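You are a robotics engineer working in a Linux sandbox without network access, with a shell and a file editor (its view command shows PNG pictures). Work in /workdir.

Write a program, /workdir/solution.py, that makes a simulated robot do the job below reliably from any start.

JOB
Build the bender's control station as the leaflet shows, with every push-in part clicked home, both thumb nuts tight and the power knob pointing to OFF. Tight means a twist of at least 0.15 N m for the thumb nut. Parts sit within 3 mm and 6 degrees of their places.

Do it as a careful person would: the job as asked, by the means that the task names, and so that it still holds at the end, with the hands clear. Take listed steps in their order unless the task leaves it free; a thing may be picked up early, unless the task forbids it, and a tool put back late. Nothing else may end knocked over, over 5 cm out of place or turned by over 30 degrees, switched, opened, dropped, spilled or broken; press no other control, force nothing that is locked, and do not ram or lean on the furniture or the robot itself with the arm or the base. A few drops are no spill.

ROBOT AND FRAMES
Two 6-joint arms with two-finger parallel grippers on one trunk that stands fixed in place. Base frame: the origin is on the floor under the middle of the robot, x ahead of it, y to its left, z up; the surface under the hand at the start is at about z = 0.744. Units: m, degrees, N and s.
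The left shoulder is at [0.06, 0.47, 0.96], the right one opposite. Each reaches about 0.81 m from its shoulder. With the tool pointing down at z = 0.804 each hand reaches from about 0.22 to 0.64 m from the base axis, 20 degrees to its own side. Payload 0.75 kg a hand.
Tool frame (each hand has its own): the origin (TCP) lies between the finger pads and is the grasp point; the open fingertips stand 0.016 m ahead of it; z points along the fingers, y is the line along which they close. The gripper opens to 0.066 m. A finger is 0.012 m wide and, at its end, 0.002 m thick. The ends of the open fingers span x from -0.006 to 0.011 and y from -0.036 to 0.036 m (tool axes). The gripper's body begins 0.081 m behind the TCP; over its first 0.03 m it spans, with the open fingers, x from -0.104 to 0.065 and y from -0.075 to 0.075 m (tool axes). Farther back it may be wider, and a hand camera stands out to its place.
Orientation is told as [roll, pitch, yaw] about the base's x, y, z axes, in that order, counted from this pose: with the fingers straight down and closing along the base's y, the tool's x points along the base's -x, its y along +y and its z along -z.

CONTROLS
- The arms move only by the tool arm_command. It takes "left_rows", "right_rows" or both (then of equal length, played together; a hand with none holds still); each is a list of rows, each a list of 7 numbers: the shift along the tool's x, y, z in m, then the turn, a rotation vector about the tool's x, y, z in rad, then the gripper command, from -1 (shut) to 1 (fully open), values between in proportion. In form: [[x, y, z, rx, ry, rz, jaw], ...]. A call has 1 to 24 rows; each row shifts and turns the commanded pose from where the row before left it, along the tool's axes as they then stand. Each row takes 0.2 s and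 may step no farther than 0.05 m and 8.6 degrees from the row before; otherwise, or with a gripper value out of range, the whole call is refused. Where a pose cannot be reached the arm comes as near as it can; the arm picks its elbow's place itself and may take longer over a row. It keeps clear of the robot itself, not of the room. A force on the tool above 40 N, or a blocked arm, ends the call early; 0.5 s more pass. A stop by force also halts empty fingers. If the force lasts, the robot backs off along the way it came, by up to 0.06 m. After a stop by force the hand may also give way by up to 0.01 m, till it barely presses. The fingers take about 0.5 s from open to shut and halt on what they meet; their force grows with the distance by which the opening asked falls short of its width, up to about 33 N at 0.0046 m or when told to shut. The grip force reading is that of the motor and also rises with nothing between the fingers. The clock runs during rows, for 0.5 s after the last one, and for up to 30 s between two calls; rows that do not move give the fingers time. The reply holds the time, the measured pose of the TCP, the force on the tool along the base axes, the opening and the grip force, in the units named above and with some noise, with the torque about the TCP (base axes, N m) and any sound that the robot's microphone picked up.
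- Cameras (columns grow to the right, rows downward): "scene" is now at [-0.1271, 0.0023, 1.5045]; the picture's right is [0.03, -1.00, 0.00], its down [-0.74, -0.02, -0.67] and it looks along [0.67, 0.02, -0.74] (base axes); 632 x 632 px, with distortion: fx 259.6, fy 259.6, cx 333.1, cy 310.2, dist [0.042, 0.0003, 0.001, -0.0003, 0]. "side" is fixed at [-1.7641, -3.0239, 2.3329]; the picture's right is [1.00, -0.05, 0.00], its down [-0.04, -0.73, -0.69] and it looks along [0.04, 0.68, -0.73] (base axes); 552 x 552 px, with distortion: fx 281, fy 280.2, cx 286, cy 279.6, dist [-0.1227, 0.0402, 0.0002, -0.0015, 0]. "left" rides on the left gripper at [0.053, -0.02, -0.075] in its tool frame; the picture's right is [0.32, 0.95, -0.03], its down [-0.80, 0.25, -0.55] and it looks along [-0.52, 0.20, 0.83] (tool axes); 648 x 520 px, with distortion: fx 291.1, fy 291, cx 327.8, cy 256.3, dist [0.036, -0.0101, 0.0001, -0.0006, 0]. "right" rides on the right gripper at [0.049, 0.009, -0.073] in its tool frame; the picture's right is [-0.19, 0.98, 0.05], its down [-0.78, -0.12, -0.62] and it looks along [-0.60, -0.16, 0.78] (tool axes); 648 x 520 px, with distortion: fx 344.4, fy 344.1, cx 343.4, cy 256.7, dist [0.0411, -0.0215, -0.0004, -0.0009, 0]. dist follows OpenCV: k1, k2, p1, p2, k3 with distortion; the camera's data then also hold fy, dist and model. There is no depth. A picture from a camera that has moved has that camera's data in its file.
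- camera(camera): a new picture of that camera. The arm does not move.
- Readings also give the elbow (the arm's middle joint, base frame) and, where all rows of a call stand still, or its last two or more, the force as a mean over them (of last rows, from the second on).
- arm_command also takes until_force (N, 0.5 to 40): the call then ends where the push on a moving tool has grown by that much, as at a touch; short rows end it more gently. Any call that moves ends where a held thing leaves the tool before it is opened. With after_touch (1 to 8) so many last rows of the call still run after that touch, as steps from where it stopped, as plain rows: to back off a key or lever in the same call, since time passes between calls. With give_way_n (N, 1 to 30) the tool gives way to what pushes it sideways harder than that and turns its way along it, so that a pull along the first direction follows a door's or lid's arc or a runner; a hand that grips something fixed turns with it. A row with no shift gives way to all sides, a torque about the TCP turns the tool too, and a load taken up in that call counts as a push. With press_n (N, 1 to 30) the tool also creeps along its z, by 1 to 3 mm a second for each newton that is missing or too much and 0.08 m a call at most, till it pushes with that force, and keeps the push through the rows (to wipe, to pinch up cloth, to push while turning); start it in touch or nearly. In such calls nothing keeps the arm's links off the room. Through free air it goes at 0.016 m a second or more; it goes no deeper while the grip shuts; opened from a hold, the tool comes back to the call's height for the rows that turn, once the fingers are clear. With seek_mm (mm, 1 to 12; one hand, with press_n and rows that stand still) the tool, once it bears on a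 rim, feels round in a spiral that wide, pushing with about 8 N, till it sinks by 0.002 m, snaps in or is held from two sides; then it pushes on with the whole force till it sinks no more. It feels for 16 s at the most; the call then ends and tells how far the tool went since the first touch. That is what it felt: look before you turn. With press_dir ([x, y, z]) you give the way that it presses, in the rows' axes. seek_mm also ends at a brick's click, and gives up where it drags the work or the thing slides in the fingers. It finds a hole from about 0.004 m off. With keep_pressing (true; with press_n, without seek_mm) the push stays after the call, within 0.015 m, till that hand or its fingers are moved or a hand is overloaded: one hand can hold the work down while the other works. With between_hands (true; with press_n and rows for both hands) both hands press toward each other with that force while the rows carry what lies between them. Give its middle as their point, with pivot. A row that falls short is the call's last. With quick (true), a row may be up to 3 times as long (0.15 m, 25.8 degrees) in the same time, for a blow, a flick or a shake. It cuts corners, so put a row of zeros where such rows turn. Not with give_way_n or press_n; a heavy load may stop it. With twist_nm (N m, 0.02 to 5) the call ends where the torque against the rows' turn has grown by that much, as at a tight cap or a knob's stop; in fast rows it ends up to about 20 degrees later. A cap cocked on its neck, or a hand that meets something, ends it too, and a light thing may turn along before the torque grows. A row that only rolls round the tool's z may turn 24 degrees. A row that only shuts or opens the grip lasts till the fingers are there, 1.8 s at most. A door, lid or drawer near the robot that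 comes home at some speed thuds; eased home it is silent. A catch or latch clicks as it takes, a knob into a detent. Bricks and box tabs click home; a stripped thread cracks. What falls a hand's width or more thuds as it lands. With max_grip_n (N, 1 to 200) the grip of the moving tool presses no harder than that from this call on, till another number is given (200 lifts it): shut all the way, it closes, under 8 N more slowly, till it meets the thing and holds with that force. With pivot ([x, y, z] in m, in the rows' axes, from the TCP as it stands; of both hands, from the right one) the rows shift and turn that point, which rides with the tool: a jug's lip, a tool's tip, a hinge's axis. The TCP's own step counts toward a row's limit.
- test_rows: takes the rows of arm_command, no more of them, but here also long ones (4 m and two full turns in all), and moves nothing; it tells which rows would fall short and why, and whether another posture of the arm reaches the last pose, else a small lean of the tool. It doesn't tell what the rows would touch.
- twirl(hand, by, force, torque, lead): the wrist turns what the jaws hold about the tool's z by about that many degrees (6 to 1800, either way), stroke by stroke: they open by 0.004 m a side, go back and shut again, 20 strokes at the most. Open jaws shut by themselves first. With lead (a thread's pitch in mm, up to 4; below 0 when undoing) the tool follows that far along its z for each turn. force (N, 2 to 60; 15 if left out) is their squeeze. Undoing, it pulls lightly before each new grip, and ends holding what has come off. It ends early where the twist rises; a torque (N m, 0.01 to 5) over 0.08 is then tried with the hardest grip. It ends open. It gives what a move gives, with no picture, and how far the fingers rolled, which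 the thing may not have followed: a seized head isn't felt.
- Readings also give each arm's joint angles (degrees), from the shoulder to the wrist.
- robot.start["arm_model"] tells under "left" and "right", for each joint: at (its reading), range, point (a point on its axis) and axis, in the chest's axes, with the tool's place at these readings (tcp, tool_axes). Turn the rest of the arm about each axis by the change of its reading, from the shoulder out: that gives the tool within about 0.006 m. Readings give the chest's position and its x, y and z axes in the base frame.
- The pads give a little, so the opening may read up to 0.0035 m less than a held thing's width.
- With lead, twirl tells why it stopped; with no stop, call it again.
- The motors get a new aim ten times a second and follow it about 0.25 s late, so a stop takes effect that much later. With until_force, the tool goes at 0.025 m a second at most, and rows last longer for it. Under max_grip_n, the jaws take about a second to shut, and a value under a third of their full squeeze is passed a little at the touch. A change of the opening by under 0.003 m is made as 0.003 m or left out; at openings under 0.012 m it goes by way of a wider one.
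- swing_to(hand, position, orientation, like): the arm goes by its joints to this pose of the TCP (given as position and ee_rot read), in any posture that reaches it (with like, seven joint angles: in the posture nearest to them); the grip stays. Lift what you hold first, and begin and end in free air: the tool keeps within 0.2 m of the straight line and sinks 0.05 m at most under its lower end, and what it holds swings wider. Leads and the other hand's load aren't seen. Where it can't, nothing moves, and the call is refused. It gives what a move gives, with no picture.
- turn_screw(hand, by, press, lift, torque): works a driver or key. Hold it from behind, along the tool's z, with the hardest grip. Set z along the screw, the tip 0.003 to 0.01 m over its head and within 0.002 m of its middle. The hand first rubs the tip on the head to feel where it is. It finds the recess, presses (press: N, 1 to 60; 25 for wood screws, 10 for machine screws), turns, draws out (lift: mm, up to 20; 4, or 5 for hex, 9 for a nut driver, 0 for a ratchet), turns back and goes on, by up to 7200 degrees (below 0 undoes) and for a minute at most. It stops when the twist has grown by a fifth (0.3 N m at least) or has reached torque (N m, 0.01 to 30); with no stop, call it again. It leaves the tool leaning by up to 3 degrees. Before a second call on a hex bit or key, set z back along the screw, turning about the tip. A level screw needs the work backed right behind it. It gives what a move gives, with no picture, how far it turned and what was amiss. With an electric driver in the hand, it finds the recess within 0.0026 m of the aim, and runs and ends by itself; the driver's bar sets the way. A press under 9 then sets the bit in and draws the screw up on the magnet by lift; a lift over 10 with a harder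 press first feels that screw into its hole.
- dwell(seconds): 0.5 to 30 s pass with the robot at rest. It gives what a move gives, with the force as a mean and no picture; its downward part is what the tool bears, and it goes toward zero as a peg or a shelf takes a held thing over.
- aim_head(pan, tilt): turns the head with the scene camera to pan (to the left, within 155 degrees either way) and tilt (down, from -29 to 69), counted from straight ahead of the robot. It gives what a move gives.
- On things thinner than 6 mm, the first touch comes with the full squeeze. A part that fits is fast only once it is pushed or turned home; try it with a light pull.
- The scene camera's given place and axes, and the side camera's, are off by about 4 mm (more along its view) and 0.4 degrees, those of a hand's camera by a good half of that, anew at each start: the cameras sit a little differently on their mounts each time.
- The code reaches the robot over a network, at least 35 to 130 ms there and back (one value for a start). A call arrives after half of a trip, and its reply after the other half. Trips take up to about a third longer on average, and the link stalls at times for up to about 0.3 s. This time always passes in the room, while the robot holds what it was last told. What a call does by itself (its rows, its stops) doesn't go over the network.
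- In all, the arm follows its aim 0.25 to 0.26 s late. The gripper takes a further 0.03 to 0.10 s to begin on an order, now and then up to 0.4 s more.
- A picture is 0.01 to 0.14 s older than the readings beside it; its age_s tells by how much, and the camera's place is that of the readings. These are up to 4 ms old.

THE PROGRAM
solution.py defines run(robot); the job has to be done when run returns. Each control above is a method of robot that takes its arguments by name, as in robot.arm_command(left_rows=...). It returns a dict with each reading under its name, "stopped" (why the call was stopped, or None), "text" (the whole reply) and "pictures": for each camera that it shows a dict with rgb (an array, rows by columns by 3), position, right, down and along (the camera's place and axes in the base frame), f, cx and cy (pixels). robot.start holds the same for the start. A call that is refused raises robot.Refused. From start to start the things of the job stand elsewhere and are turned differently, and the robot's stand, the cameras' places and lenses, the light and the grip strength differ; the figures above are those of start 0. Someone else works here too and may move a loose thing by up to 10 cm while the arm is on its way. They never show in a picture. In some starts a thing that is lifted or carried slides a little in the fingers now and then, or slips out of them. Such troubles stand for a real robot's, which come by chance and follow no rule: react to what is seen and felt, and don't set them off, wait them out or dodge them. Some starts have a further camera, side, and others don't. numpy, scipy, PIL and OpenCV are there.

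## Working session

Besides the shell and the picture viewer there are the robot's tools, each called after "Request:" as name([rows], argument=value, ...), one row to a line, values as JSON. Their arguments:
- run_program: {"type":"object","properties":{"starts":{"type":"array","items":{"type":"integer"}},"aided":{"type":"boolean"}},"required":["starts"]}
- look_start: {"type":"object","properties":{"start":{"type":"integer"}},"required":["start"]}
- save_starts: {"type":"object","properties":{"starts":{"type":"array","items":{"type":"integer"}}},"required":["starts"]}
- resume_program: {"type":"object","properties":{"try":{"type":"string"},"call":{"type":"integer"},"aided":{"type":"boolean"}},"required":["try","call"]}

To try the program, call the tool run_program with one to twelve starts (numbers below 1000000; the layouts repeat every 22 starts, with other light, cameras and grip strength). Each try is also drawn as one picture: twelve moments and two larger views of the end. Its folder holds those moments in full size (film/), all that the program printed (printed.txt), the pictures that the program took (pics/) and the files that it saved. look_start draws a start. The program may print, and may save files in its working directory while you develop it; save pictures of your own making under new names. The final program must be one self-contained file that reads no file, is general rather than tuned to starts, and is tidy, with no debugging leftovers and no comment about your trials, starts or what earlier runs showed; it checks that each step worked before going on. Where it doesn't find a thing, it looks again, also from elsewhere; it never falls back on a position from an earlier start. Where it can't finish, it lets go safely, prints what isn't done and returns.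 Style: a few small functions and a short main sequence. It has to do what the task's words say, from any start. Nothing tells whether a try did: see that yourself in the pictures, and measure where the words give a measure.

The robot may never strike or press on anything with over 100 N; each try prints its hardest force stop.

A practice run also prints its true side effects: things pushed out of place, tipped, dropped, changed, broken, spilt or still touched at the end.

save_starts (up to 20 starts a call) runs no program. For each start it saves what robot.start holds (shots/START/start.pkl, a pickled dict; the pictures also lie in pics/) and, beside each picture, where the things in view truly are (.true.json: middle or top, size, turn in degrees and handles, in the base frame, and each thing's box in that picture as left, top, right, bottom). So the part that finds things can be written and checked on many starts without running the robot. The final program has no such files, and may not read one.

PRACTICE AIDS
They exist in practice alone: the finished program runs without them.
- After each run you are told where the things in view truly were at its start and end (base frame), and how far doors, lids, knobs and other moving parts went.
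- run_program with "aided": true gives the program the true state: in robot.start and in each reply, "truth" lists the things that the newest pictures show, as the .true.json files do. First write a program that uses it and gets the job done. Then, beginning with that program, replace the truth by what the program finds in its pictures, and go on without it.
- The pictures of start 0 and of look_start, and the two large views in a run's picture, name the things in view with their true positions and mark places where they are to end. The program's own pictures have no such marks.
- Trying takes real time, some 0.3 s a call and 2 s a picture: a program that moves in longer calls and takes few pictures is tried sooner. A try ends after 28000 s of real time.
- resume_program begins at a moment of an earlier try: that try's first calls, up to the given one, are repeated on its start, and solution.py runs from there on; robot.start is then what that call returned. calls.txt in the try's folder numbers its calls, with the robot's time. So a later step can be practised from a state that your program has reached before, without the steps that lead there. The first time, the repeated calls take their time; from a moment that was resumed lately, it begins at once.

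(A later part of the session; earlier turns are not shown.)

```bash
cd /workdir/src; cat p2_shapes.py p3_vis.py
```

```text
# ---------------------------------------------------------------- shapes


def rect(width, depth, z, x=0, y=0):
    return np.array([(1, 1, 0), (-1, 1, 0), (-1, -1, 0), (1, -1, 0)]) * [width / 2, depth / 2, 0] + [x, y, z]


def ring(diameter, z, x=0, y=0, n=32):
    a = np.arange(n) * 2 * np.pi / n
    return np.c_[np.cos(a), np.sin(a), 0 * a] * diameter / 2 + [x, y, z]


def box(width, depth, low, high, x=0, y=0):
    return np.r_[rect(width, depth, low, x, y), rect(width, depth, high, x, y)]


def rod(diameter, low, high, x=0, y=0):
    return np.r_[ring(diameter, low, x, y), ring(diameter, high, x, y)]


class Shape:
    """Convex solids and flat marks, with points along the edges that a camera can see."""

    def __init__(self, solids, marks=(), step=2.0):
        self.solids, self.corners, self.planes, edges = solids, np.vstack(solids), [], []
        for solid in solids:
            hull = ConvexHull(solid)
            self.planes.append(np.unique(hull.equations.round(6), axis=0))
            for (face, k), other in np.ndenumerate(hull.neighbors):
                n1, n2 = hull.equations[[face, other], :3]
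                if face < other and n1 @ n2 < 0.99999:
                    edges.append((*solid[np.delete(hull.simplices[face], k)], n1, n2, n1 @ n2 < 0.5))
        for mark in marks:
            edges += [(a, b, (0, 0, 1), (0, 0, 1), True) for a, b in zip(mark, np.roll(mark, 1, 0))]
        rows = []
        for a, b, n1, n2, sharp in edges:
            n = int(np.clip(round(norm(b - a) / step), 1, 60))
            rows += [(*(a + (b - a) * (k + 0.5) / n), *(unit(b - a) * min(norm(b - a) / n, step)), *n1, *n2, sharp)
                     for k in range(n)]
        self.points, self.runs, self.n1, self.n2, sharp = np.split(np.array(rows), [3, 6, 9, 12], 1)
        self.sharp, self.middle = sharp[:, 0] > 0, (self.corners.min(0) + self.corners.max(0)) / 2

    def hides(self, eye, points, margin=-0.05):
        hidden = np.zeros(len(points), bool)
        for planes in self.planes:
            rate = (points - eye) @ planes[:, :3].T + 1e-9
            cut = (margin - planes[:, :3] @ eye - planes[:, 3]) / rate
            hidden |= np.where(rate < 0, cut, 0).max(1, initial=0) < np.where(rate > 0, cut, 1).min(1, initial=1)
        return hidden

    def visible(self, eye, most):
        front1, front2 = (((eye - self.points) * n).sum(1) > 0 for n in (self.n1, self.n2))
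        index = np.flatnonzero((front1 != front2) | (self.sharp & front1))
        index = index[::len(index) // most + 1]
        return index[~self.hides(eye, self.points[index])]


STUDS = [(-100, 32), (100, 32)]
SOCKETS = ([(x, 31, 27.9, 31.9, 18.8, 18.8) for x in (-60, -18)] + [(x, 31, 14.8, 33.8, 8.7, 23.6) for x in (19, 45, 71)]
           + [(x, -26, 22, 30, 12.7, 18.8) for x in (-22.5, 22.5, 67.5)])
COLLARS = [(x, -22) for x in (-22.5, 22.5, 67.5)]
BASE = Shape([box(240, 120, 0, 4), np.r_[box(232.8, 112.8, 4, 9.2), rect(229, 109, 11)], box(29.2, 29.2, 11, 38.1, -67.5, -24)]
             + [box(w, d, 11, 17.9, x, y) for x, y, w, d, _, _ in SOCKETS]
             + [rod(d, low, high, *at) for at in STUDS for d, low, high in ((11.8, 11, 62.2), (5, 62.2, 73))],
             [rect(w, d, 17.9, x, y) for x, y, _, _, w, d in SOCKETS])
COVER = Shape([box(240, 120, 0, 60), box(23.7, 23.7, 60, 70.7, -67.5, -22), rod(30.1, 60, 62.2, 0, 34), rod(16.8, 62.2, 66.9, 0, 34)]
              + [rod(28.5, 60, 70.8, *at) for at in COLLARS],
              [rect(169.7, 39.8, 60, 0, 35.9), rect(8.7, 14.6, 70.7, -67.5, -22), ring(10.5, 66.9, 0, 34)]
              + [ring(6.7, 60, *at, n=16) for at in STUDS] + [ring(20.6, 70.8, *at) for at in COLLARS])
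LEAFLET = Shape([apply(turn(X, 58 * DEG), box(406, 292, -2, 0, 0, 146))], step=5)
LEAFLET_ROOM = [box(430, 200 - y, 0, 2 * y + 20, 0, 95 + y / 2) for y in range(0, 120, 10)]
SURROUNDINGS = [box(175, 1400, 0, 845, 87.5), box(1100, 100, 0, 1100, 550, 710)]
FINGER_EDGES = np.array([[(16.03, 17.75, -20.11), (9.1, 2.6, 14.3)], [(7.9, -0.4, 15.3), (1.6, -0.43, 15.3)],
                         [(-1.6, -0.13, 12.2), (-14.58, 3.46, -23.72)]])
FINGER = np.array([(9, -0.4, 15.6), (-0.5, -0.4, 15.6), (9, 2, 15.8), (-0.5, 2, 15.8),
                   (22, 6, -50), (22, 31, -50), (-28, 7, -60), (-28, 35, -60)])


def on_fingers(points, opening):
    """Points of one finger, on each of the two."""
    return np.stack([(points + [0, opening / 2, 0]) * [1, side, 1] for side in (1, -1)])


RELAY = Shape([box(17.6, 17.6, 0, 8), box(26.6, 21.8, 8, 12), box(26.5, 21.7, 12, 41.7)], step=1.5)
FUSE = Shape([box(7, 23, 0, 8.4), box(12.8, 27.7, 8.4, 30.6)], step=1.5)
BLOCK = Shape([box(11, 18, 0, 8.2), box(15.3, 27.3, 8.2, 31.3), box(5.3, 7.6, 31.3, 37.7)], step=1.5)
CAP = Shape([rod(17, 0, 11.3), np.r_[rod(22.6, 11.3, 20.1), ring(20.2, 22.2)]], [ring(20.2, 22.2)], step=1.5)
STOP = Shape([rod(17.2, 0, 11.5), rod(24, 11.5, 17.2), np.r_[rod(34.6, 17.2, 26.2), ring(23, 32)]], step=1.5)
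LENS = Shape([np.r_[rod(26, 0, 19), ring(20, 23.3)]], [ring(20, 23.3)], step=1.5)
BULB = Shape([rod(9.8, 0, 9), np.r_[rod(12.5, 9, 17.5), ring(8.2, 21)]], [ring(8.2, 21)], step=1.5)
POINTER = np.array([(x, y, z) for x, y in ((5.9, -16), (-5.9, -16), (-5.9, 9), (0, 18.8), (5.9, 9)) for z in (16.5, 30)])
KNOB = Shape([box(8, 14, 0, 11.5), rod(27.9, 11.5, 16.5), POINTER], [rect(2.9, 14.8, 30, 0, 10.1)], step=1.5)
NUT = Shape([rod(14, 0, 5.2), rod(24, 5.2, 16.1)], [ring(6.6, 16.1, n=16)], step=1.5)


def finger_points():
    tip, root = FINGER[[[0, 1], [2, 3]]], FINGER[[[4, 6], [5, 7]]]
    edges = tip + np.multiply.outer(np.linspace(0, 1, 13) ** 1.6, root - tip)
    return np.linspace(edges[:, :, 0], edges[:, :, 1], 5).reshape(-1, 3)


def body_points(mount):
    """Points on the gripper's body with its cameras, and on the room that they sweep as the hand draws back."""
    rail, bracket, camera = (grid.reshape(3, -1).T for grid in (
        np.mgrid[-35:35:5j, -100:100:13j, -72:-90:2j], np.mgrid[-104:35:9j, -45:45:6j, -81:-130:2j], np.mgrid[-13:13:3j, -13:13:3j, -22:1:2j]))
    return np.vstack([np.r_[rail, bracket, apply(mount, camera)] - (0, 0, back) for back in (0, 25, 50)])


FINGER_POINTS, ASKEW = finger_points(), 60


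class Kind:
    """A kind of thing: how it looks, where and from which sides it is gripped, and where it goes."""

    def __init__(self, name, shape, hue, grip=None, turns=24, seats=(), rim=0, sides=range(0, 360, 15)):
        self.name, self.shape, self.hue, self.grip = name, shape, hue, np.array(grip)
        self.sides, self.turns, self.seats, self.rim = np.array(sides) * DEG, turns, seats, rim

    @cached_property
    def rests(self):
        """The ways in which it can lie, upright first."""
        weights = [ConvexHull(solid).volume for solid in self.shape.solids]
        corners = self.shape.corners - np.average([solid.mean(0) for solid in self.shape.solids], 0, weights)
        rests = [np.eye(4), turn(X, np.pi)]
        for quarter in range(max(4 // self.turns, 1)):
            rolled = turn(X, np.arange(181) * DEG) @ turn(Z, quarter * np.pi / 2)
            height = -apply(rolled, corners)[..., 2].min(1)
            rests += [rolled[k] for k in range(50, 131) if height[k] <= height[k - 9:k + 10].min()]
        return rests

    def lying(self, rest, yaw, at, scale):
        """Its pose when it rests on the level of at, with its middle over that point."""
        turned = turn(Z, yaw) @ rest
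        x, y, _ = apply(turned, self.shape.middle * scale)
        return pose(at=at) @ shift(-x, -y, -apply(turned, self.shape.corners * scale)[:, 2].min()) @ turned

    def alike(self, T):
        """The poses that cannot be told from T."""
        return T @ turn(Z, np.arange(self.turns) * 2 * np.pi / self.turns)

    @cache
    def grasps(self, arm, scale):
        """The tool's poses in the thing's frame, side by side; the widths gripped; how poor each hold is."""
        holds = np.array([(-4, 10, 0), (0, 10, 2), (1.5, 10, 5), (-4, 13.5, 8), (1.5, 14.5, 30)])
        side, lean, hold = (a.ravel() for a in np.meshgrid(self.sides, np.arange(-24, 24) * 7.5 * DEG, range(5), indexing="ij"))
        raised, depth, poor = holds[hold].T
        across = np.where((lean == 0) & (self.shape is NUT), 0.5, 4)
        tools = pose(at=self.grip * scale) @ flat(0, 0, raised, side) @ turn(Y, -lean) @ DOWN @ shift(-across, 0, -depth)
        handle = max(k for k, planes in enumerate(self.shape.planes) if (planes @ np.r_[self.grip, 1]).max() < 0)
        widths = np.ptp(self.shape.solids[handle] @ tools[:, :3, 1].T, axis=0) * scale
        for k in range(len(tools)):
            points = apply(tools[k], np.r_[on_fingers(FINGER_POINTS, widths[k] + 4).reshape(-1, 3), arm.body]) / scale
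            points = points[(abs(points - self.shape.middle) < np.ptp(self.shape.corners, axis=0) / 2 + 2).all(1)]
            if any(((points @ p[:, :3].T + p[:, 3]).max(1) < 1.5).any() for j, p in enumerate(self.shape.planes) if j != handle):
                poor[k] = np.inf
        askew = np.ptp(self.shape.planes[handle][:, :3] @ tools[:, :3, 1].T, axis=0) < 1.98
        return tools, widths, poor + ASKEW * askew


LEAFLET_KIND = Kind("leaflet", LEAFLET, "any")
BASE_KIND = Kind("base", BASE, "any", (-67.5, -24, 30), 1)
COVER_KIND = Kind("cover", COVER, "any", (22.5, -22, 67.5), 1, [(0, 0, 5.5)], 10.5, (30, 45, 60, 210, 225, 240))
NUT_KIND = Kind("thumb nut", NUT, "amber", (0, 0, 9.5), 24, [(*at, 60) for at in STUDS], rim=8)
INNER = [Kind("relay", RELAY, "amber", (0, 0, 34), 2, [(x, 31, 10) for x in (-60, -18)], 8),
         Kind("fuse carrier", FUSE, "white", (0, 0, 26), 2, [(x, 31, 10) for x in (19, 45, 71)], 8),
         Kind("green contact block", BLOCK, "green", (0, 0, 26), 2, [(x, -26, 10) for x in (-22.5, 22.5)], 8),
         Kind("red contact block", BLOCK, "red", (0, 0, 26), 2, [(67.5, -26, 10)], 8)]
OUTER = [Kind("pilot bulb", BULB, "white", (0, 0, 15.5), 24, [(0, 34, 60)], rim=7),
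         Kind("lamp lens", LENS, "amber", (0, 0, 15), 24, [(0, 34, 62.2)], rim=4.8),
         Kind("power knob", KNOB, "black", (0, -2, 24.5), 1, [(-67.5, -22, 59.3)], 11.5),
         Kind("green button cap", CAP, "green", (0, 0, 19.5), 24, [(-22.5, -22, 59.3)], rim=11.5),
         Kind("black button cap", CAP, "black", (0, 0, 19.5), 24, [(22.5, -22, 59.3)], rim=11.5),
         Kind("stop button cap", STOP, "red", (0, 0, 25), 24, [(67.5, -22, 59.3)], rim=11.5)]
PARTS = INNER + [NUT_KIND] + OUTER

# ---------------------------------------------------------------- fitting shapes to pictures

PAD, TABLE = 80, 744.0
# How far a fit may stray from its guess, along and about the three axes.
ANYWHERE, LEVEL, ON_TABLE = (20, 20, 20, 0.1, 0.1, 0.1), (5, 5, 0.4, 0.003, 0.003, 0.1), (10, 10, 0.01, 1e-4, 1e-4, 0.1)
HELD_FAST, SLID = (0.7, 0.4, 0.03, 1e-3, 1e-3, 0.015), (2, 0.4, 1.5, 0.01, 0.04, 0.015)


class View:
    """One picture, with its camera's place."""

    def __init__(self, picture):
        self.rgb, self.lens = picture["rgb"], np.array(picture["dist"], float)
        self.focal, self.centre = np.array([picture["f"], picture["fy"]]), np.array([picture["cx"], picture["cy"]])
        axes = Rotation.from_matrix(np.transpose([picture["right"], picture["down"], picture["along"]]))
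        self.told = self.camera = pose(axes.as_matrix(), np.multiply(picture["position"], 1000))
        self.clear = np.zeros(self.rgb.shape[:2], np.uint8)
        self.clear[3:-3, 3:-3] = 1

    def project(self, points):
        p = apply(inv(self.camera), points)
        x, y = (p[..., k] / np.maximum(p[..., 2], 5) for k in (0, 1))
        k1, k2, p1, p2, _ = self.lens
        r2 = np.minimum(x * x + y * y, 2.2)
        radial = 1 + k1 * r2 + k2 * r2 * r2
        return np.stack([x * radial + 2 * p1 * x * y + p2 * (r2 + 2 * x * x),
                         y * radial + 2 * p2 * x * y + p1 * (r2 + 2 * y * y)], -1) * self.focal + self.centre

    def rays(self, pixels):
        matrix = np.array([[self.focal[0], 0, self.centre[0]], [0, self.focal[1], self.centre[1]], [0, 0, 1]])
        xy = cv2.undistortPoints(np.array(pixels, float).reshape(-1, 1, 2), matrix, self.lens)[:, 0]
        return unit(np.c_[xy, np.ones(len(xy))]) @ self.camera[:3, :3].T

    def cast(self, pixels, z):
        """Where the pixels' rays meet the height z."""
        rays = self.rays(pixels)
        return self.camera[:3, 3] + rays * (z - self.camera[2, 3]) / np.minimum(rays[:, 2:], -1e-3)

    def paint(self, mask, solids, value=1, rim=0):
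        for solid in solids:
            outline = cv2.convexHull((self.project(solid).clip(-9e3, 9e3) * 16).astype(np.int32))
            cv2.fillConvexPoly(mask, outline, value, shift=4)
            if rim:
                cv2.polylines(mask, [outline], True, value, 2 * rim, shift=4)
        return mask

    def without(self, solids):
        """The same view, blind where the solids are."""
        view = copy(self)
        view.image, view.hues, view.edge_maps = self.image, self.hues, self.edge_maps
        view.clear = self.paint(self.clear.copy(), solids, 0, rim=2)
        return view

    def shows(self, pixels):
        x, y = np.moveaxis(pixels.round().clip(0, np.subtract(self.clear.shape[::-1], 1)).astype(int), -1, 0)
        return self.clear[y, x] > 0

    def edges(self, shape, T, scale, most=2000):
        """The edge points in view, their pixels, normals in the picture and weights, and their share of all."""
        index = shape.visible((inv(T) @ self.camera)[:3, 3] / scale, most)
        shown = self.shows(self.project(apply(T, shape.points[index] * scale)))
        index = index[shown]
        points = shape.points[index] * scale
        pixels = self.project(apply(T, points))
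        run = self.project(apply(T, points + shape.runs[index] * 0.1)) - pixels
        return points, pixels, unit(run)[:, ::-1] * [-1, 1], np.minimum(norm(run, axis=1) * 10 / 3, 1), len(index) / max(len(shown), 1)

    def profiles(self, pixels, normals, reach):
        """Offsets along the normals, and how the picture changes there."""
        steps, total = np.arange(-reach - 1, reach + 1.1, 0.5), 0
        for aside in (-1, 0, 1):
            at = ((pixels + aside * normals[:, ::-1] * [1, -1])[:, None] + steps[:, None] * normals[:, None]).astype(np.float32)
            total = total + cv2.remap(self.image, at, None, cv2.INTER_CUBIC, borderMode=cv2.BORDER_REPLICATE) / 3
        return steps[1:-1], total[:, 2:] - total[:, :-2]

    def outline(self, shape, T, scale):
        """A window of the picture, and in it the masks of the shape and of a band round it."""
        solids = [apply(T, solid * scale) for solid in shape.solids]
        pixels = self.project(np.vstack(solids))
        (x0, y0), (x1, y1) = np.clip([pixels.min(0) - 6, pixels.max(0) + 7], 0, self.clear.shape[::-1]).astype(int)
        window = np.s_[min(y0, y1 - 1) if y1 else 0:max(y1, 1), min(x0, x1 - 1) if x1 else 0:max(x1, 1)]
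        inside = self.paint(np.zeros_like(self.clear), solids)[window]
        band = cv2.dilate(inside, np.ones((9, 9))) - inside
        return window, inside * self.clear[window], band * self.clear[window]

    def contrast(self, kind, T, scale):
        """How much more of the kind's hue there is in its outline than round it."""
        window, inside, band = self.outline(kind.shape, T, scale)
        weights = inside / (inside.sum() + 1) - band / (band.sum() + 1)
        return max((self.hues[kind.hue][window] * weights).sum(), 0.6 * (self.hues["any"][window] * weights).sum())

    @cached_property
    def image(self):
        return cv2.GaussianBlur(np.sqrt(self.rgb.astype(np.float32) + 10) * 22, (0, 0), 0.7)

    @cached_property
    def edge_maps(self):
        """How strong the edges are, for eight directions."""
        gx, gy = cv2.Sobel(self.image, -1, 1, 0) / 8, cv2.Sobel(self.image, -1, 0, 1) / 8
        xx, xy, yy = (gx * gx).sum(2), (gx * gy).sum(2), (gy * gy).sum(2)
        strength = (xx + yy) / (xx + yy + 36 + cv2.GaussianBlur(xx + yy, (0, 0), 2))
        angle = np.arctan2(2 * xy, xx - yy) / 2
        return [np.pad(cv2.GaussianBlur(strength * (np.cos(angle - k * np.pi / 8) ** 6 - 0.15), (0, 0), 1.2) * self.clear, PAD)
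                for k in range(8)]

    @cached_property
    def hues(self):
        """For each hue, how far each pixel has it; the table's colour is the yardstick."""
        level = 2 * np.log(self.image)
        small = cv2.blur(level, (8, 8))[4::8, 4::8]
        pixels = np.indices(small.shape[:2]).reshape(2, -1).T[:, ::-1] * 8 + 4
        table = (on_table(self.cast(pixels, TABLE)) & self.shows(pixels)).reshape(small.shape[:2])
        usual = np.median(small[table] if table.any() else small[0], 0)
        table = np.float32(table & ((small - usual).std(2) < 0.06) & (abs(small - usual).max(2) < 0.7))
        ground = (cv2.GaussianBlur(small * table[..., None], (0, 0), 5) + 1e-3 * usual) / (cv2.GaussianBlur(table, (0, 0), 5) + 1e-3)[..., None]
        red, green, blue = np.moveaxis(level - cv2.resize(ground, level.shape[1::-1]), 2, 0)
        greenish, warm = ramp(np.minimum(green - red + 0.05, green - blue), 0.13, 0.28), ramp(red - blue, 0.38, 0.62)
        reddish, dim = ramp(red - 2 * green + blue, 0.2, 0.5), ramp(-green, 0.35, 0.7)
        untinted, plain = ramp(red - blue, 0.08, 0.18), (1 - greenish) * (1 - ramp(red - blue, 0.45, 0.7))
        return {"green": greenish, "red": warm * reddish, "amber": warm * (1 - reddish), "any": np.max([untinted, dim, greenish], 0),
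                "white": plain * (1 - dim) * np.maximum(untinted, ramp(green, 0.2, 0.4)), "black": plain * dim * ramp(red - blue, -0.05, 0.1)}


def on_table(points):
    return (abs(points[..., 0] - 540) < 360) & (abs(points[..., 1]) < 600)


def ramp(value, low, high):
    return np.clip((value - low) / (high - low), 0, 1)


def nearest_peaks(steps, slope, blur):
    """For each profile the offset of the likeliest edge, and a weight from 0 to 1."""
    a, b, c = slope[:, :-2], slope[:, 1:-1], slope[:, 2:]
    offset = steps[1:-1] + 0.25 * np.clip((a - c) / (a - 2 * b + c - 1e-6), -1, 1)
    weight = ((b > a) & (b >= c)) * b * b / (b * b + 100) * np.exp(-0.5 * (offset / blur) ** 2)
    best = np.arange(len(b)), weight.argmax(1)
    return offset[best], weight[best]


def refine(view, shape, T, scale, blurs=(3, 3, 2, 2, 1.5, 1.5, 1, 1, 1), doubt=ANYWHERE, frame=np.eye(4)):
    """Pulls the shape's edges onto the picture's: the pose, the share of edges found, and its information."""
    axes = np.kron(np.eye(2), (inv(frame) @ T)[:3, :3])
    first, hold = T, axes.T @ np.diag(np.power(doubt, -2.0)) @ axes
    for blur in blurs:
        points, pixels, normals, length, _ = view.edges(shape, T, scale)
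        if len(points) < 12:
            return first, 0, hold
        steps, slope = view.profiles(pixels, normals, int(2.5 * blur + 1))
        offset, found = nearest_peaks(steps, norm(slope, axis=2), blur)
        J = ((view.project(apply(T @ nudge(np.eye(6) * 1e-4), points)) - pixels) * normals).sum(2) / 1e-4
        weighted = J * found * length / blur**2
        information = weighted @ J.T + hold
        T = T @ nudge(np.linalg.solve(information, weighted @ offset + hold @ twist(inv(T) @ first)))
    return T, found @ length / length.sum(), information


def slide(view, kind, poses, scale, reach, level=True):
    """Slides each pose's outline over the picture, on its level or round the camera; gives the best spots, best first."""
    hue, size, results = np.pad(view.hues[kind.hue], PAD), 2 * reach + 1, []
    for T in poses:
        _, pixels, normals, length, share = view.edges(kind.shape, T, scale, 200)
        if share < 0.08:
            continue
        (rows, columns), inside, band = view.outline(kind.shape, T, scale)
        around = hue[rows.start + PAD - reach:rows.stop + PAD + reach, columns.start + PAD - reach:columns.stop + PAD + reach]
        votes = 0.3 * cv2.matchTemplate(around, np.float32(inside / (inside.sum() + 1) - band / (band.sum() + 1)), cv2.TM_CCORR)
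        bins = np.round(np.arctan2(normals[:, 1], normals[:, 0]) * 8 / np.pi).astype(int) % 8
        for (x, y), k, weight in zip((pixels.round().astype(int) + PAD - reach).tolist(), bins, (length / length.sum()).tolist()):
            votes += weight * view.edge_maps[k][y:y + size, x:x + size]
        middle, eye = apply(T, kind.shape.middle * scale), view.camera[:3, 3]
        move = np.array(np.unravel_index(votes.argmax(), votes.shape))[::-1] - reach
        ray = view.rays(view.project(middle) + move)[0]
        distance = (middle[2] - eye[2]) / min(ray[2], -1e-3) if level else norm(middle - eye)
        results.append((votes.max() * min(share + 0.2, 1), pose(at=eye + ray * distance - middle) @ T))
    return [T for _, T in sorted(results, key=lambda r: -r[0])]


def spot(view, kind):
    """Searches the head camera's whole picture for a big thing: its pose, its scale and how well it fits."""
    poses = [flat(x, y, TABLE, yaw * DEG) for x in range(320, 900, 130) for y in range(-455, 500, 130) for yaw in range(-170, 0, 10)]
    poses, fits = [T for T in slide(view, kind, poses, 1.02, 30) if on_table(T[:3, 3])][:10], []
    for scale in np.arange(0.9, 1.16, 0.05):
        for T in slide(view, kind, [T @ turn(Z, yaw * DEG) for T in poses for yaw in (-4, 0, 4)], scale, 12)[:3]:
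            T, score, _ = refine(view, kind.shape, T, scale, (2, 1.5, 1, 1), ON_TABLE)
            fits.append((T, scale, score + view.contrast(kind, T, scale) / 2))
    return max(fits, key=lambda fit: fit[2])


def locate(view, kind, T, scale, reach, doubt=ANYWHERE):
    """Fits a big thing that is within about reach pixels of where it is expected."""
    spread = np.linspace(-1, 1, 1 + 2 * (reach // 25)) * reach / 60
    guesses = [pose(at=(T - view.camera)[:3, 3] * 0.08 * far) @ T @ turn(Z, 0.13 * yaw) for far in spread for yaw in spread]
    guesses = [T] + slide(view, kind, guesses if reach >= 25 else [T], scale, reach)[:3]
    return max((refine(view, kind.shape, T, scale, (4, 3, 3, 3, 2, 2, 2, 1.5, 1.5, 1, 1, 1), doubt) for T in guesses), key=lambda fit: fit[1])


def match(view, kind, T, scale, reach):
    """Fits a part that lies on the table within reach pixels of T: its pose and how well it fits."""
    for T in slide(view, kind, [T], scale, reach):
        T, score, _ = refine(view, kind.shape, T, scale, (2, 1.5, 1, 1), ON_TABLE)
        return T, (score + view.contrast(kind, T, scale)) / 2
    return T, 0


def blobs(view, hue, level):
    """The places on the level where the picture has a patch of the hue that could be a part."""
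    mask = cv2.morphologyEx(np.uint8(view.hues[hue] * view.clear > 0.6), cv2.MORPH_OPEN, np.ones((5, 5)))
    depth, places = cv2.distanceTransform(cv2.morphologyEx(mask, cv2.MORPH_CLOSE, np.ones((7, 7))), cv2.DIST_L2, 3), []
    while depth.max() > 4:
        row, column = np.unravel_index(depth.argmax(), depth.shape)
        at = view.cast((column, row), level)[0]
        grain = norm(at - view.camera[:3, 3]) / view.focal[0]
        if on_table(at) and grain < 1.2 and 3.5 < depth.max() * grain < 30:
            places.append(at)
        cv2.circle(depth, (int(column), int(row)), int(max(26 / grain, 2 * depth.max())), 0, -1)
    return places


def finger_offset(view, tool, opening):
    """How far the camera sits from its told place on the hand, from where it sees the fingers."""
    share = np.linspace(0, 1, 14)[:, None, None]
    points, ahead = (on_fingers(FINGER_EDGES[:, 0] * (1 - s) + FINGER_EDGES[:, 1] * s, opening).reshape(-1, 3)
                     for s in (share, share + 1e-3))
    outward, offset = np.repeat([[-1, 1], [1, -1]], len(points) // 2, 0), np.zeros(3)
    for reach in (36, 30, 20, 12, 8, 5, 3, 3):
        pixels = view.project(apply(tool, points - offset))
        normals = unit(view.project(apply(tool, ahead - offset)) - pixels)[:, ::-1] * outward
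        steps, slope = view.profiles(pixels, normals, reach)
        miss, weight = nearest_peaks(steps, slope.mean(2).clip(0) / 5, reach)
        J = ((view.project(apply(tool, points - offset - 0.01 * np.eye(3)[:, None])) - pixels) * normals).sum(2) / 0.01
        step = np.zeros(3)
        for _ in range(5):
            weighted = J * weight * view.shows(pixels) / (1 + ((miss - step @ J) * 6 / reach) ** 2)
            step = np.linalg.solve(weighted @ J.T + np.eye(3) / 6, weighted @ miss - offset / 6)
        offset += step
    return offset
```

```bash
cd /workdir/src; cat p5_cal.py p6_bench.py; cat ../dev/ed.py ../dev/sum.sh ../dev/env.py; ls ../dev ../runs
```

```text
# ---------------------------------------------------------------- calibration


class Calibration:
    """Finds the arms' errors, the table's height and the kit's scale from many views of the big parts."""

    SPREAD = np.r_[np.array([1.5, 1, 1, 3, 3, 3]) * DEG, [4] * 3, [0.4 * DEG] * 3, [0.3] * 3, [0.25 * DEG] * 3]
    NOISE = np.diag([0.15] * 3 + [0.08 * DEG] * 3) ** 2

    def __init__(self, arms):
        self.arms, self.table, self.scale = arms, TABLE, 1.0
        self.places, self.sightings = np.zeros((0, 3)), {arm: [] for arm in arms}

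    def new_place(self, T):
        self.places = np.r_[self.places, [[T[0, 3], T[1, 3], yaw_of(T)]]]
        return len(self.places) - 1

    def place(self, index):
        x, y, yaw = self.places[index]
        return flat(x, y, self.table, yaw)

    def add(self, view, T, information, index, height=0):
        seen = inv(view.camera) @ T
        weight = np.linalg.cholesky(inv(inv(information) + self.NOISE)).T
        self.sightings[view.arm].append((view.q, seen[:3, :3], seen[:3, 3] / self.scale, weight, index, height))
        self.solve()

    def misses(self, state):
        (table, scale), places, out = state[36:38], state[38:].reshape(-1, 3), []
        for arm, errors in zip(self.arms, state[:36].reshape(2, 18)):
            if self.sightings[arm]:
                q, rot, at, weight, index, height = map(np.array, zip(*self.sightings[arm]))
                seen = true_tool(arm.side, errors, q) @ nudge(errors[12:]) @ arm.mount @ pose(rot, at * scale)
                x, y, yaw = places[index].T
                out.append(np.einsum("nij,nj->ni", weight, twist(inv(seen) @ flat(x, y, table + height * scale, yaw))))
        return np.vstack(out)

    def solve(self):
        state = np.r_[self.arms[0].errors, self.arms[1].errors, self.table, self.scale, self.places.ravel()]
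        usual = np.r_[np.zeros(36), TABLE, 1, state[38:]]
        hold = np.r_[self.SPREAD, self.SPREAD, 12, 0.06, np.tile([100, 100, 1], len(self.places))] ** -2.0
        for tolerance in (100, 30, 10, 5, 4):
            miss = self.misses(state)
            J = np.array([(self.misses(state + d) - miss).ravel() / 1e-6 for d in np.eye(len(state)) * 1e-6])
            weighted = J / np.repeat(1 + (norm(miss, axis=1) / tolerance) ** 2, 6)
            state -= np.linalg.solve(weighted @ J.T + np.diag(hold), weighted @ miss.ravel() + hold * (state - usual))
        self.arms[0].errors, self.arms[1].errors = state[:36].reshape(2, 18)
        (self.table, self.scale), self.places = state[36:38], state[38:].reshape(-1, 3)
        self.fit = norm(miss, axis=1)



# ---------------------------------------------------------------- what is on the table

CRUISE = 135
STANDS = [(290, 25, 0, 0), (270, 30, 40, 0), (260, 35, -45, -35), (250, 35, 60, 35),
          (250, 35, 0, 35), (250, 30, -40, 0), (250, 35, 0, -35), (230, 15, 0, 0)]
NEAR_STANDS = [(230, 0, 0, 0), (220, 5, 70, 20), (220, 5, -70, -20)]


class Thing:
    """A thing that has been seen, with its pose and the parts that are fitted to it."""

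    def __init__(self, kind, T, scale):
        self.kind, self.pose, self.scale, self.fitted = kind, T, scale, []

    @property
    def middle(self):
        return apply(self.pose, self.kind.shape.middle * self.scale)

    @property
    def fittings(self):
        return [apply(self.pose, solid) for part in self.fitted for solid in part.solids]

    @property
    def solids(self):
        return [apply(self.pose, solid * self.scale) for solid in self.kind.shape.solids] + self.fittings

    def seat(self, at):
        return self.pose @ pose(at=np.multiply(at, self.scale))

    def near(self, other):
        return norm((self.middle - other.middle)[:2]) < 18

    def hides(self, view, points):
        eye, *points = apply(inv(self.pose), np.vstack([view.camera[:3, 3], points])) / self.scale
        return self.kind.shape.hides(eye, np.array(points), 3)


class Bench:
    """The arms, and all that is known of the table."""

    def __init__(self, robot):
        self.robot, self.arms = robot, [Arm(robot, side) for side in HANDED]
        self.cal, self.out = Calibration(self.arms), list(self.arms)
        self.leaflet, self.cover, self.base = self.big = [Thing(kind, None, 1) for kind in (LEAFLET_KIND, COVER_KIND, BASE_KIND)]
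        self.station, self.loose, self.astray, self.reserved, self.cleared = self.base, [], [], [], []
        self.hold = self.last_seen = None

    def rise(self, arm, load=0):
        while arm.tool[2, 3] < self.cal.table + CRUISE + load - 15:
            if not arm.line(shift(z=self.cal.table + CRUISE + load - arm.tool[2, 3]) @ arm.tool):
                raise Failed(f"the {arm.side} hand is caught")

    def park(self, but=None):
        for arm in [arm for arm in self.out if arm is not but]:
            self.rise(arm)
            arm.swing(leaning(SHOULDER[arm.side] + (225, 0, 50), 0, 0))
            self.out.remove(arm)

    def travel(self, arm, T, load=0):
        """Takes one hand over everything to T, with the other hand out of the way."""
        self.park(arm)
        self.out, lift = [arm], self.cal.table + CRUISE + load - T[2, 3]
        self.rise(arm, load)
        arm.swing(shift(z=max(lift, 0)) @ T, 30 if self.hold else 45)
        if lift > 0 and not arm.line(T):
            raise Failed(f"the {arm.side} arm met something")

    def look_at(self, arm, at, distance, lean=0, spin=0, aside=0):
        """A picture from the nearest pose to the asked one that the arm can take, or None."""
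        eye, arm.jaw = arm.mount[:3, 3], WIDE
        for more in range(0, 50, 5):
            T = leaning((0, 0, 0), arm.bearing(at) + aside * DEG, (lean + more) * DEG, spin * DEG)
            gaze, T[:3, 3] = apply(T, unit([14, 0, 15] - eye)), at - apply(T, eye)
            T[:3, 3] -= gaze * max(distance + more, (self.cal.table + CRUISE - T[2, 3]) / max(-gaze[2], 0.3))
            if slack(arm.joints(T)) > 3 * DEG and T[0, 3] > 200 and abs(T[1, 3] - 100 * T[1, 2]) < 520:
                self.travel(arm, T)
                return arm.look()

    def faces(self, view, points):
        """Whether the view shows each point from near, and well clear of the big things."""
        points = np.reshape(points, (-1, 3))
        shown = view.shows(view.project(points[:, None] + np.r_[np.eye(3), -np.eye(3)] * 7)).all(1)
        return shown & (norm(points - view.camera[:3, 3], axis=1) < 350) & ~np.any([big.hides(view, points) for big in self.big], 0)

    def find_big(self, things):
        """Finds big things roughly, with the head's camera."""
        self.park()
        for pan, tilt in (0, 46), (18, 52), (-18, 40):
            self.robot.aim_head(pan=pan, tilt=tilt)
            view, scores = View(self.robot.camera(camera="scene")["pictures"]["scene"]), []
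            for thing in self.big:
                if thing in things:
                    thing.pose, thing.scale, score = spot(view, thing.kind)
                    scores.append(score)
                    dbg(thing.kind.name, tw(thing.pose), '%.2f %.2f' % (thing.scale, score))  #D
                view = view.without(thing.solids)
            if min(scores) > 0.65:
                return
        raise Failed("the base, the cover or the leaflet is not in sight")

    def measure(self, thing, arms, stands):
        """Looks at a big thing from several sides, which tells its pose and the arms' errors."""
        index, count = self.cal.new_place(thing.pose), 0
        height = COVER_KIND.seats[0][2] if self.cover is thing is self.station else 0
        for arm, stand in product(sorted(arms, key=lambda arm: arm not in self.out), stands):
            if view := self.look_at(arm, thing.middle, *stand):
                reach = 75 if len(self.cal.sightings[arm]) < 3 or not count else 40
                T, score, information = locate(view, thing.kind, thing.pose, self.cal.scale, reach)
                pre = off(T, thing.pose)  #D
                if score > 0.58 - 0.01 * len(thing.fitted):
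                    self.cal.add(view, T, information, index, height)
                    thing.pose, count = self.cal.place(index) @ shift(z=height * self.cal.scale), count + 1
                    self.base.scale = self.cover.scale = self.cal.scale
                dbg(' measure', thing.kind.name, arm.side, stand, 'score %.2f' % score, pre, 'scale %.3f table %.1f' % (self.cal.scale, self.cal.table))  #D
        return count > 0

    def find_again(self, thing):
        if not self.measure(thing, self.arms, NEAR_STANDS):
            self.find_big([thing])
            if not self.measure(thing, self.arms, NEAR_STANDS):
                raise Failed(f"the {thing.kind.name} is not in sight")

    def survey(self):
        self.find_big(self.big)
        self.cal.scale = (self.cover.scale + self.base.scale) / 2
        if not self.measure(self.base, self.arms[::-1], STANDS) or not self.measure(self.cover, self.arms, NEAR_STANDS):
            raise Failed("the hands' cameras do not see the base and the cover")

    def missing(self):
        known = [thing.kind for thing in self.loose + self.base.fitted + self.cover.fitted]
        return [kind for kind in PARTS if known.count(kind) < len(kind.seats)]

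    def find_parts(self):
        """Looks over the table from several sides, first where a part was lost, until none is missing."""
        cells = np.array(list(product(range(240, 760, 45), range(-540, 541, 45), [self.cal.table + 15])))
        cells = cells[[all(abs(apply(inv(big.pose), at)[:2] / (130, 70)).max() > big.scale for big in self.big[1:]) for at in cells]]
        nearness = np.exp(-(norm(cells[:, None] - cells, axis=2) / 90) ** 2)
        rounds = [] if self.last_seen is None else [(2 * (norm((cells - self.last_seen)[:, :2], axis=1) < 130), 0.52)]
        seen, busy, views = np.zeros(len(cells)), np.zeros(len(cells)), []
        for wanted, least in rounds + [(1.5, 0.5), (3, 0.47), (4, 0.44)]:
            while self.missing() and (lack := (wanted + 2 * busy - seen).clip(0, 1)).any():
                k = np.argmax(lack * (nearness @ lack).clip(0, 5) * [1 + (self.arms[int(at[1] < 0)] in self.out) for at in cells])
                arm, aside = self.arms[int(cells[k, 1] < 0)], (0, 35, -35)[len(views) % 3]
                seen += nearness[k] ** 2 / 2
                if view := self.look_at(arm, cells[k], 215, 10, 0, aside) or self.look_at(arm, cells[k], 215, -20, aside):
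                    views.append(copy(view))
                    seen += self.faces(view, cells)
                    for _, at in self.patches(view, self.loose):
                        busy[norm(cells - at, axis=1).argmin()] = 1
            if self.missing():  #D
                dbg('search', len(views), 'views', [k.name for k in self.missing()][:3]); keep('search', self, views)  #D
            self.recognise(views, least)
        if self.missing():
            raise Failed("not found: " + ", ".join(kind.name for kind in self.missing()))

    def patches(self, view, known):
        """The hue and the place of each patch in the view that might be a missing part."""
        return [(hue, at) for hue in sorted({kind.hue for kind in self.missing()}) for at in blobs(view, hue, self.cal.table + 15)
                if self.faces(view, at)[0]
                and not any(thing.hides(view, view.cast(view.project(at), self.cal.table))[0] for thing in self.big + known)]

    def guesses(self, view, hue, at):
        """The missing parts that could make a patch, each in each way of lying, with how well they fit."""
        table, scale = self.cal.table, self.cal.scale
        for kind in self.missing():
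            for rest in kind.rests if kind.hue == hue else ():
                height = Thing(kind, kind.lying(rest, 0, (0, 0, table), scale), scale).middle[2]
                x, y, _ = view.cast(view.project(at), height)[0]
                yaws = np.arange(0, 360 / (kind.turns if abs(rest[2, 2]) > 0.99 else 1), 15) * DEG
                for T in slide(view, kind, [kind.lying(rest, yaw, (x, y, table), scale) for yaw in yaws], scale, 16)[:1]:
                    T, score = match(view, kind, T, scale, 2)
                    if score > 0.45:
                        yield score, Thing(kind, T, scale)

    def recognise(self, views, least):
        """Adds the missing parts that explain the patches best in all the views together. Works on copies, to save memory."""
        guessed, scores = [], {}
        for view in map(copy, views):
            for hue, at in self.patches(view, self.loose + [part for score, part in guessed if score > 0.76]):
                guessed += self.guesses(view, hue, at)
        for _, part in sorted(guessed, key=lambda guess: -guess[0]):
            if sum(part.near(other) and part.kind is other.kind and part.pose[2, :3] @ other.pose[2, :3] > 0.99 for other in scores) < 2:
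                scores[part] = []
        for view in map(copy, views):
            for part in scores:
                if self.faces(view, part.middle)[0]:
                    scores[part].append(match(view, part.kind, part.pose, part.scale, 5)[1])
        rating = {part: np.mean(sorted(its)[len(its) // 4:] + [0.35]) - 0.04 * (tilt_of(part.pose) > 0.3) for part, its in scores.items()}
        for part in sorted(rating, key=rating.get, reverse=True):
            if not any(map(part.near, self.loose)) and rating[part] > .42: dbg('  cand %.2f' % rating[part], part.kind.name, part.middle.round(), 'tilt %.0f' % (tilt_of(part.pose) / DEG), len(scores[part]), part.kind in self.missing())  #D
            if rating[part] > least and part.kind in self.missing() and not any(map(part.near, self.loose)):
                self.loose.append(part)

    def check(self, view, thing, solids=()):
        """Corrects a thing's pose by a close view; one that is not there is given up for lost."""
        eye = view.camera[:3, 3]
        if thing in self.big:
            view = view.without(list(solids) + thing.fittings)
            T, score, _ = locate(view, thing.kind, thing.pose, thing.scale, 12, LEVEL)
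            if score < 0.68:
                near = [thing.pose @ flat(x, y, 0, yaw * DEG) for x, y, yaw in product(range(-24, 25, 8), range(-24, 25, 8), (-5, 0, 5))]
                for guess in slide(view, thing.kind, near, thing.scale, 12)[:5]:
                    T, score = max((T, score), locate(view, thing.kind, guess, thing.scale, 6, LEVEL)[:2], key=lambda fit: fit[1])
        else:
            view = view.without([solid for other in self.loose if norm(other.middle - eye) < norm(thing.middle - eye) for solid in other.solids])
            T, score = match(view, thing.kind, match(view, thing.kind, thing.pose, thing.scale, 20)[0], thing.scale, 2)
        dbg(' check', thing.kind.name, '%.2f' % score, off(T, thing.pose)); snap('check', view, [(thing.kind.shape, T, thing.scale)], thing.kind.name, thing.pose)  #D
        if score < (0.52 if thing in self.big else 0.42):
            self.lose(thing)
        thing.pose = T

    def lose(self, thing):
        self.last_seen = thing.middle
        if thing in self.loose:
            self.loose.remove(thing)
        else:
            self.astray.append(thing)
        raise Failed(f"the {thing.kind.name} is not where it was")
import os
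os.chdir('/workdir/src')
def sub(path, old, new):
    s = open(path).read()
    assert s.count(old) == 1, (path, old[:60], s.count(old))
    open(path, 'w').write(s.replace(old, new))
def between(path, a, b, new):
    s = open(path).read()
    assert s.count(a) == 1, (path, a, s.count(a))
    i = s.index(a); j = s.index(b, i + 1) if b else len(s)
    open(path, 'w').write(s[:i] + new + s[j:])
#!/bin/bash
cd /workdir/runs; for d in $1*; do echo "== $d $(tail -1 $d/calls.txt) $(grep END $d/dbg.txt) snaps $(grep -c 'heard: \(snap\|pop\)' $d/dbg.txt) lands $(grep -c ' land ' $d/dbg.txt)"; tail -3 $d/printed.txt | cut -c1-200; grep -h "TROUBLE\|SLID\|>>" $d/dbg.txt | grep -v "heard: snap\|heard: pop\|torque grew" | cut -c1-150 | head -${2:-10}; done
import glob,sys
sys.path.insert(0,'/workdir/dev')
for f in sorted(glob.glob('/workdir/src/p?_*.py'))+['/workdir/src/dbg.py']: exec(compile(open(f).read(),f,'exec'))
from mont import mont
def load(run):
    D=pickle.load(open(f'/workdir/runs/{run}/D.pkl','rb')); arms=[]
    for s in D['arms']:
        a=Arm.__new__(Arm); a.__dict__.update(s); arms.append(a)
    cal=Calibration(arms); cal.__dict__.update(D['cal']); cal.sightings=dict(zip(arms,D['sight']))
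    b=Bench.__new__(Bench); b.arms=arms; b.cal=cal
    b.leaflet,b.cover,b.base=[Thing(k,*x) for k,x in zip((LEAFLET_KIND,COVER_KIND,BASE_KIND),D['big'])]
    views=[]
    for tag,d,tr in D['data']:
        v=fat(d); v.tag=tag; v.truth=tr
        if tag!='scene':
            v.arm=a=arms[v.side=='right']; v.camera0=v.camera; v.tool=true_tool(a.side,a.errors,v.q); v.camera=v.tool@nudge(a.errors[12:])@a.mount
        views.append(v)
    return b,views,D['tr']
KIND={k.name:k for k in PARTS}; KIND['plug-in relay']=KIND['relay']
RUNS=[f'029_start{s}' for s in (45,48,50,51,56,57,58)]
def true_things(b,V):
    tr=[]
    for v in V: tr+=[t for t in v.truth if 'centre' in t and all(t['centre']!=u['centre'] for u in tr)]
    M=b.base.pose@inv([true_pose(t) for t in tr if 'station base' in t['name']][0])
    return [Thing(KIND[t['name']],M@true_pose(t)@shift(y=-KIND[t['name']].shape.middle[1]),b.cal.scale) for t in tr if 'station' not in t['name']]
../dev:
ba.py
ed.py
env.py
fing.py
kin.py
lib0.py
models.py
mont.py
pba.py
pix.pkl
plot.py
shown.py
shown2.py
src_031
sum.sh
t1.py
t10.py
t2.py
t3.py
t4.py
t5.py
t6.py
t7.py
t8.py
t9.py
truth.py
vis.py

../runs:
002_start1
004_start0
005_start0
006_start1
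006_start15
006_start19
006_start8
007_start0
009_start0
009_start8
010_start0
011_start0
011_start1
011_start8
012_start0
013_start0
014_start0
015_start0
016_start0
017_start0
018_start0
019_start0
020_start0
021_start0
022_start0
023_start0
024_start0
025_start0
026_start0
027_start0
028_start45
028_start46
028_start47
028_start48
028_start49
028_start50
028_start51
028_start53
028_start54
028_start55
029_start45
029_start48
029_start50
029_start51
029_start56
029_start57
029_start58
029_start59
030_start48
031_start44
032_start67
032_start68
032_start69
032_start70
032_start71
032_start72
032_start73
032_start74
033_start67
033_start68
033_start69
033_start70
033_start71
033_start73
034_start67
```

```bash
cd /workdir/runs; grep -h -A22 "thread" 033_start68/dbg.txt | cut -c1-190 | head -50; echo; grep -h "pull\|thread" 033_start69/dbg.txt | cut -c1-150; grep -h ">>" 033_*/dbg.txt | sed 's/^\[[0-9]*\]//' | cut -c1-260 | sed 's/[0-9.]\+/N/g' | sort | uniq -c | sort -rn | head -20
```

```text
[601]   thread [-0.25  0.2   6.53  0.13  0.11 -0.11] [-2.4  1.5  8.6] 0.0
[602]   thread [  0.08   0.58   6.29   0.26   0.26 -44.73] [-4.9  3.6  5.5] 0.02
[603]   thread [  0.57   0.81   6.1    0.35   0.35 -89.54] [-4.8  4.9  6.2] 0.05
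[604]   thread [   0.96    0.49    6.03    0.33    0.35 -134.53] [-3.1  2.4  9.9] 0.03
[605]   thread [   1.21   -0.24    5.8     0.13    0.42 -179.71] [-2.5 -0.5 10.8] 0.01
[606]   thread [  0.97  -0.6    5.71   0.12  -0.26 135.29] [-2.   1.2  5.6] 0.06
[607]   thread [ 0.26 -0.61  5.58  0.45  0.02 90.28] [-2.   0.5  3.4] 0.07
[608]   pull 3 0.0 -4.3 [ 2.4 -2.3  3.8]
[609]   pull 5 0.0 -4.3 [ 3.8 -4.1  1.1]
[610]   pull 7 0.0 -4.3 [-1.6 -1.5 -4. ]
[611]   pull 9 -0.1 -4.3 [ 0.1 -0.8 -4.6]
[612]   pull 11 0.2 -4.3 [-0.6 -1.6 -6. ]
[619]    >> left hand out of reach, approached as far as the arm can: row 18 (row 18: joint 6 at its end (1 is at the shoulder); short by 0.001 m and 3.0 degrees)
[621]  held thumb nut 0.45 0.58  [ 0.75 -0.33  0.04] [-0.74 -0.11  2.26  0.14 -1.23 -0.03] 25.2
[622]    >> left hand out of reach, approached as far as the arm can: row 8 (row 8: joint 6 at its end (1 is at the shoulder); short by 0.001 m and 3.0 degrees)
[626]  held thumb nut 0.45 0.52  [ 0.07 -0.18  0.04] [-1.69  0.21  2.4   0.01 -1.63 -0.04] 25.2
[630]  put [ 0.3  -0.38  1.22 -0.13 -0.07 -0.08] [-4.4  2.   8.1]
[634]  check thumb nut 0.77 [ 1.47 -0.46 -0.    0.   -0.    0.26]
[640] END cpu 131 MB 296

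[613]   thread [-0.24 -0.03  7.06  0.08 -0.09 -0.11] [-5.9  6.9  3. ] 0.0
[614]   thread [ -0.37   0.44   6.83   0.36   0.02 -44.63] [-6.4  5.9  2.2] 0.05
[615]   thread [  0.39   0.2    6.98   0.33   0.23 -89.52] [-4.6  4.2  3.4] 0.03
[616]   thread [   1.17   -0.06    6.79    0.48    0.24 -134.7 ] [-5.8  6.3  1.9] 0.05
[617]   thread [   1.64   -0.4     6.61    0.3     0.37 -179.8 ] [-3.7  4.5  0.6] 0.05
[618]   thread [  1.75  -1.08   6.49  -0.14  -0.32 135.17] [-6.   7.1  2.2] 0.04
[619]   thread [ 1.67 -1.32  6.35  0.03 -0.28 90.37] [-5.9  6.4  0.4] 0.04
[620]   pull 3 0.1 -3.0 [-2.1  3.8 -3.9]
[621]   pull 5 0.0 -3.0 [-2.2  0.4 -5.1]
[622]   pull 7 -0.1 -3.0 [-2.8  1.2 -7.8]
[766]   thread [-0.22  0.26  7.   -0.26 -0.03  0.53] [-0.9 -3.4  4.9] -0.04
[767]   thread [  0.17   0.57   6.82  -0.2   -0.26 -44.25] [-3.6 -7.4  5.3] 0.02
[768]   thread [  0.8    0.6    6.6    0.04  -0.42 -89.25] [-4.5 -6.8  5.7] 0.03
[769]   thread [   1.51    0.15    6.3     0.16   -0.59 -134.08] [-2.9 -4.6  6.9] 0.04
[770]   thread [   1.53   -0.45    6.2     0.45   -0.81 -178.98] [-0.7 -2.5  3.4] 0.08
[771]   thread [  1.08  -0.98   6.    -0.42   0.64 135.83] [ 0.5 -2.7  2.5] 0.02
[772]   thread [ 0.46 -0.98  5.9  -0.37  0.49 90.94] [-0.5 -5.   3.6] 0.02
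[773]   pull 3 -0.4 -2.7 [ 2.2  5.2 -3.6]
[774]   pull 5 -0.4 -2.7 [ 2.5  4.6 -6.1]
[775]   pull 7 -0.3 -2.7 [ 3.6  6.1 -6.5]
     53     >> heard: snap
      7     >> left hand out of reach, approached as far as the arm can: row N (row N: joint N at its end (N is at the shoulder); short by N m and N degrees)
      6     >> right hand out of reach, approached as far as the arm can: row N (row N: joint N at its end (N is at the shoulder); short by N m and N degrees)
      3     >> stopped in row N (left hand): the torque grew by the amount asked; the commanded pose is now the measured one
      1     >> stopped in row N (right hand): the torque grew by the amount asked; the commanded pose is now the measured one
      1     >> stopped in row N (right hand): the force on the tool passed its limit at N N (the readings are from after the stop); the commanded pose is now the measured one
      1     >> stopped in row N (left hand): the held thing left the tool; the commanded pose is now the measured one
      1     >> stopped in row N (left hand): the force on the tool passed its limit at N N (the readings are from after the stop); the commanded pose is now the measured one
```

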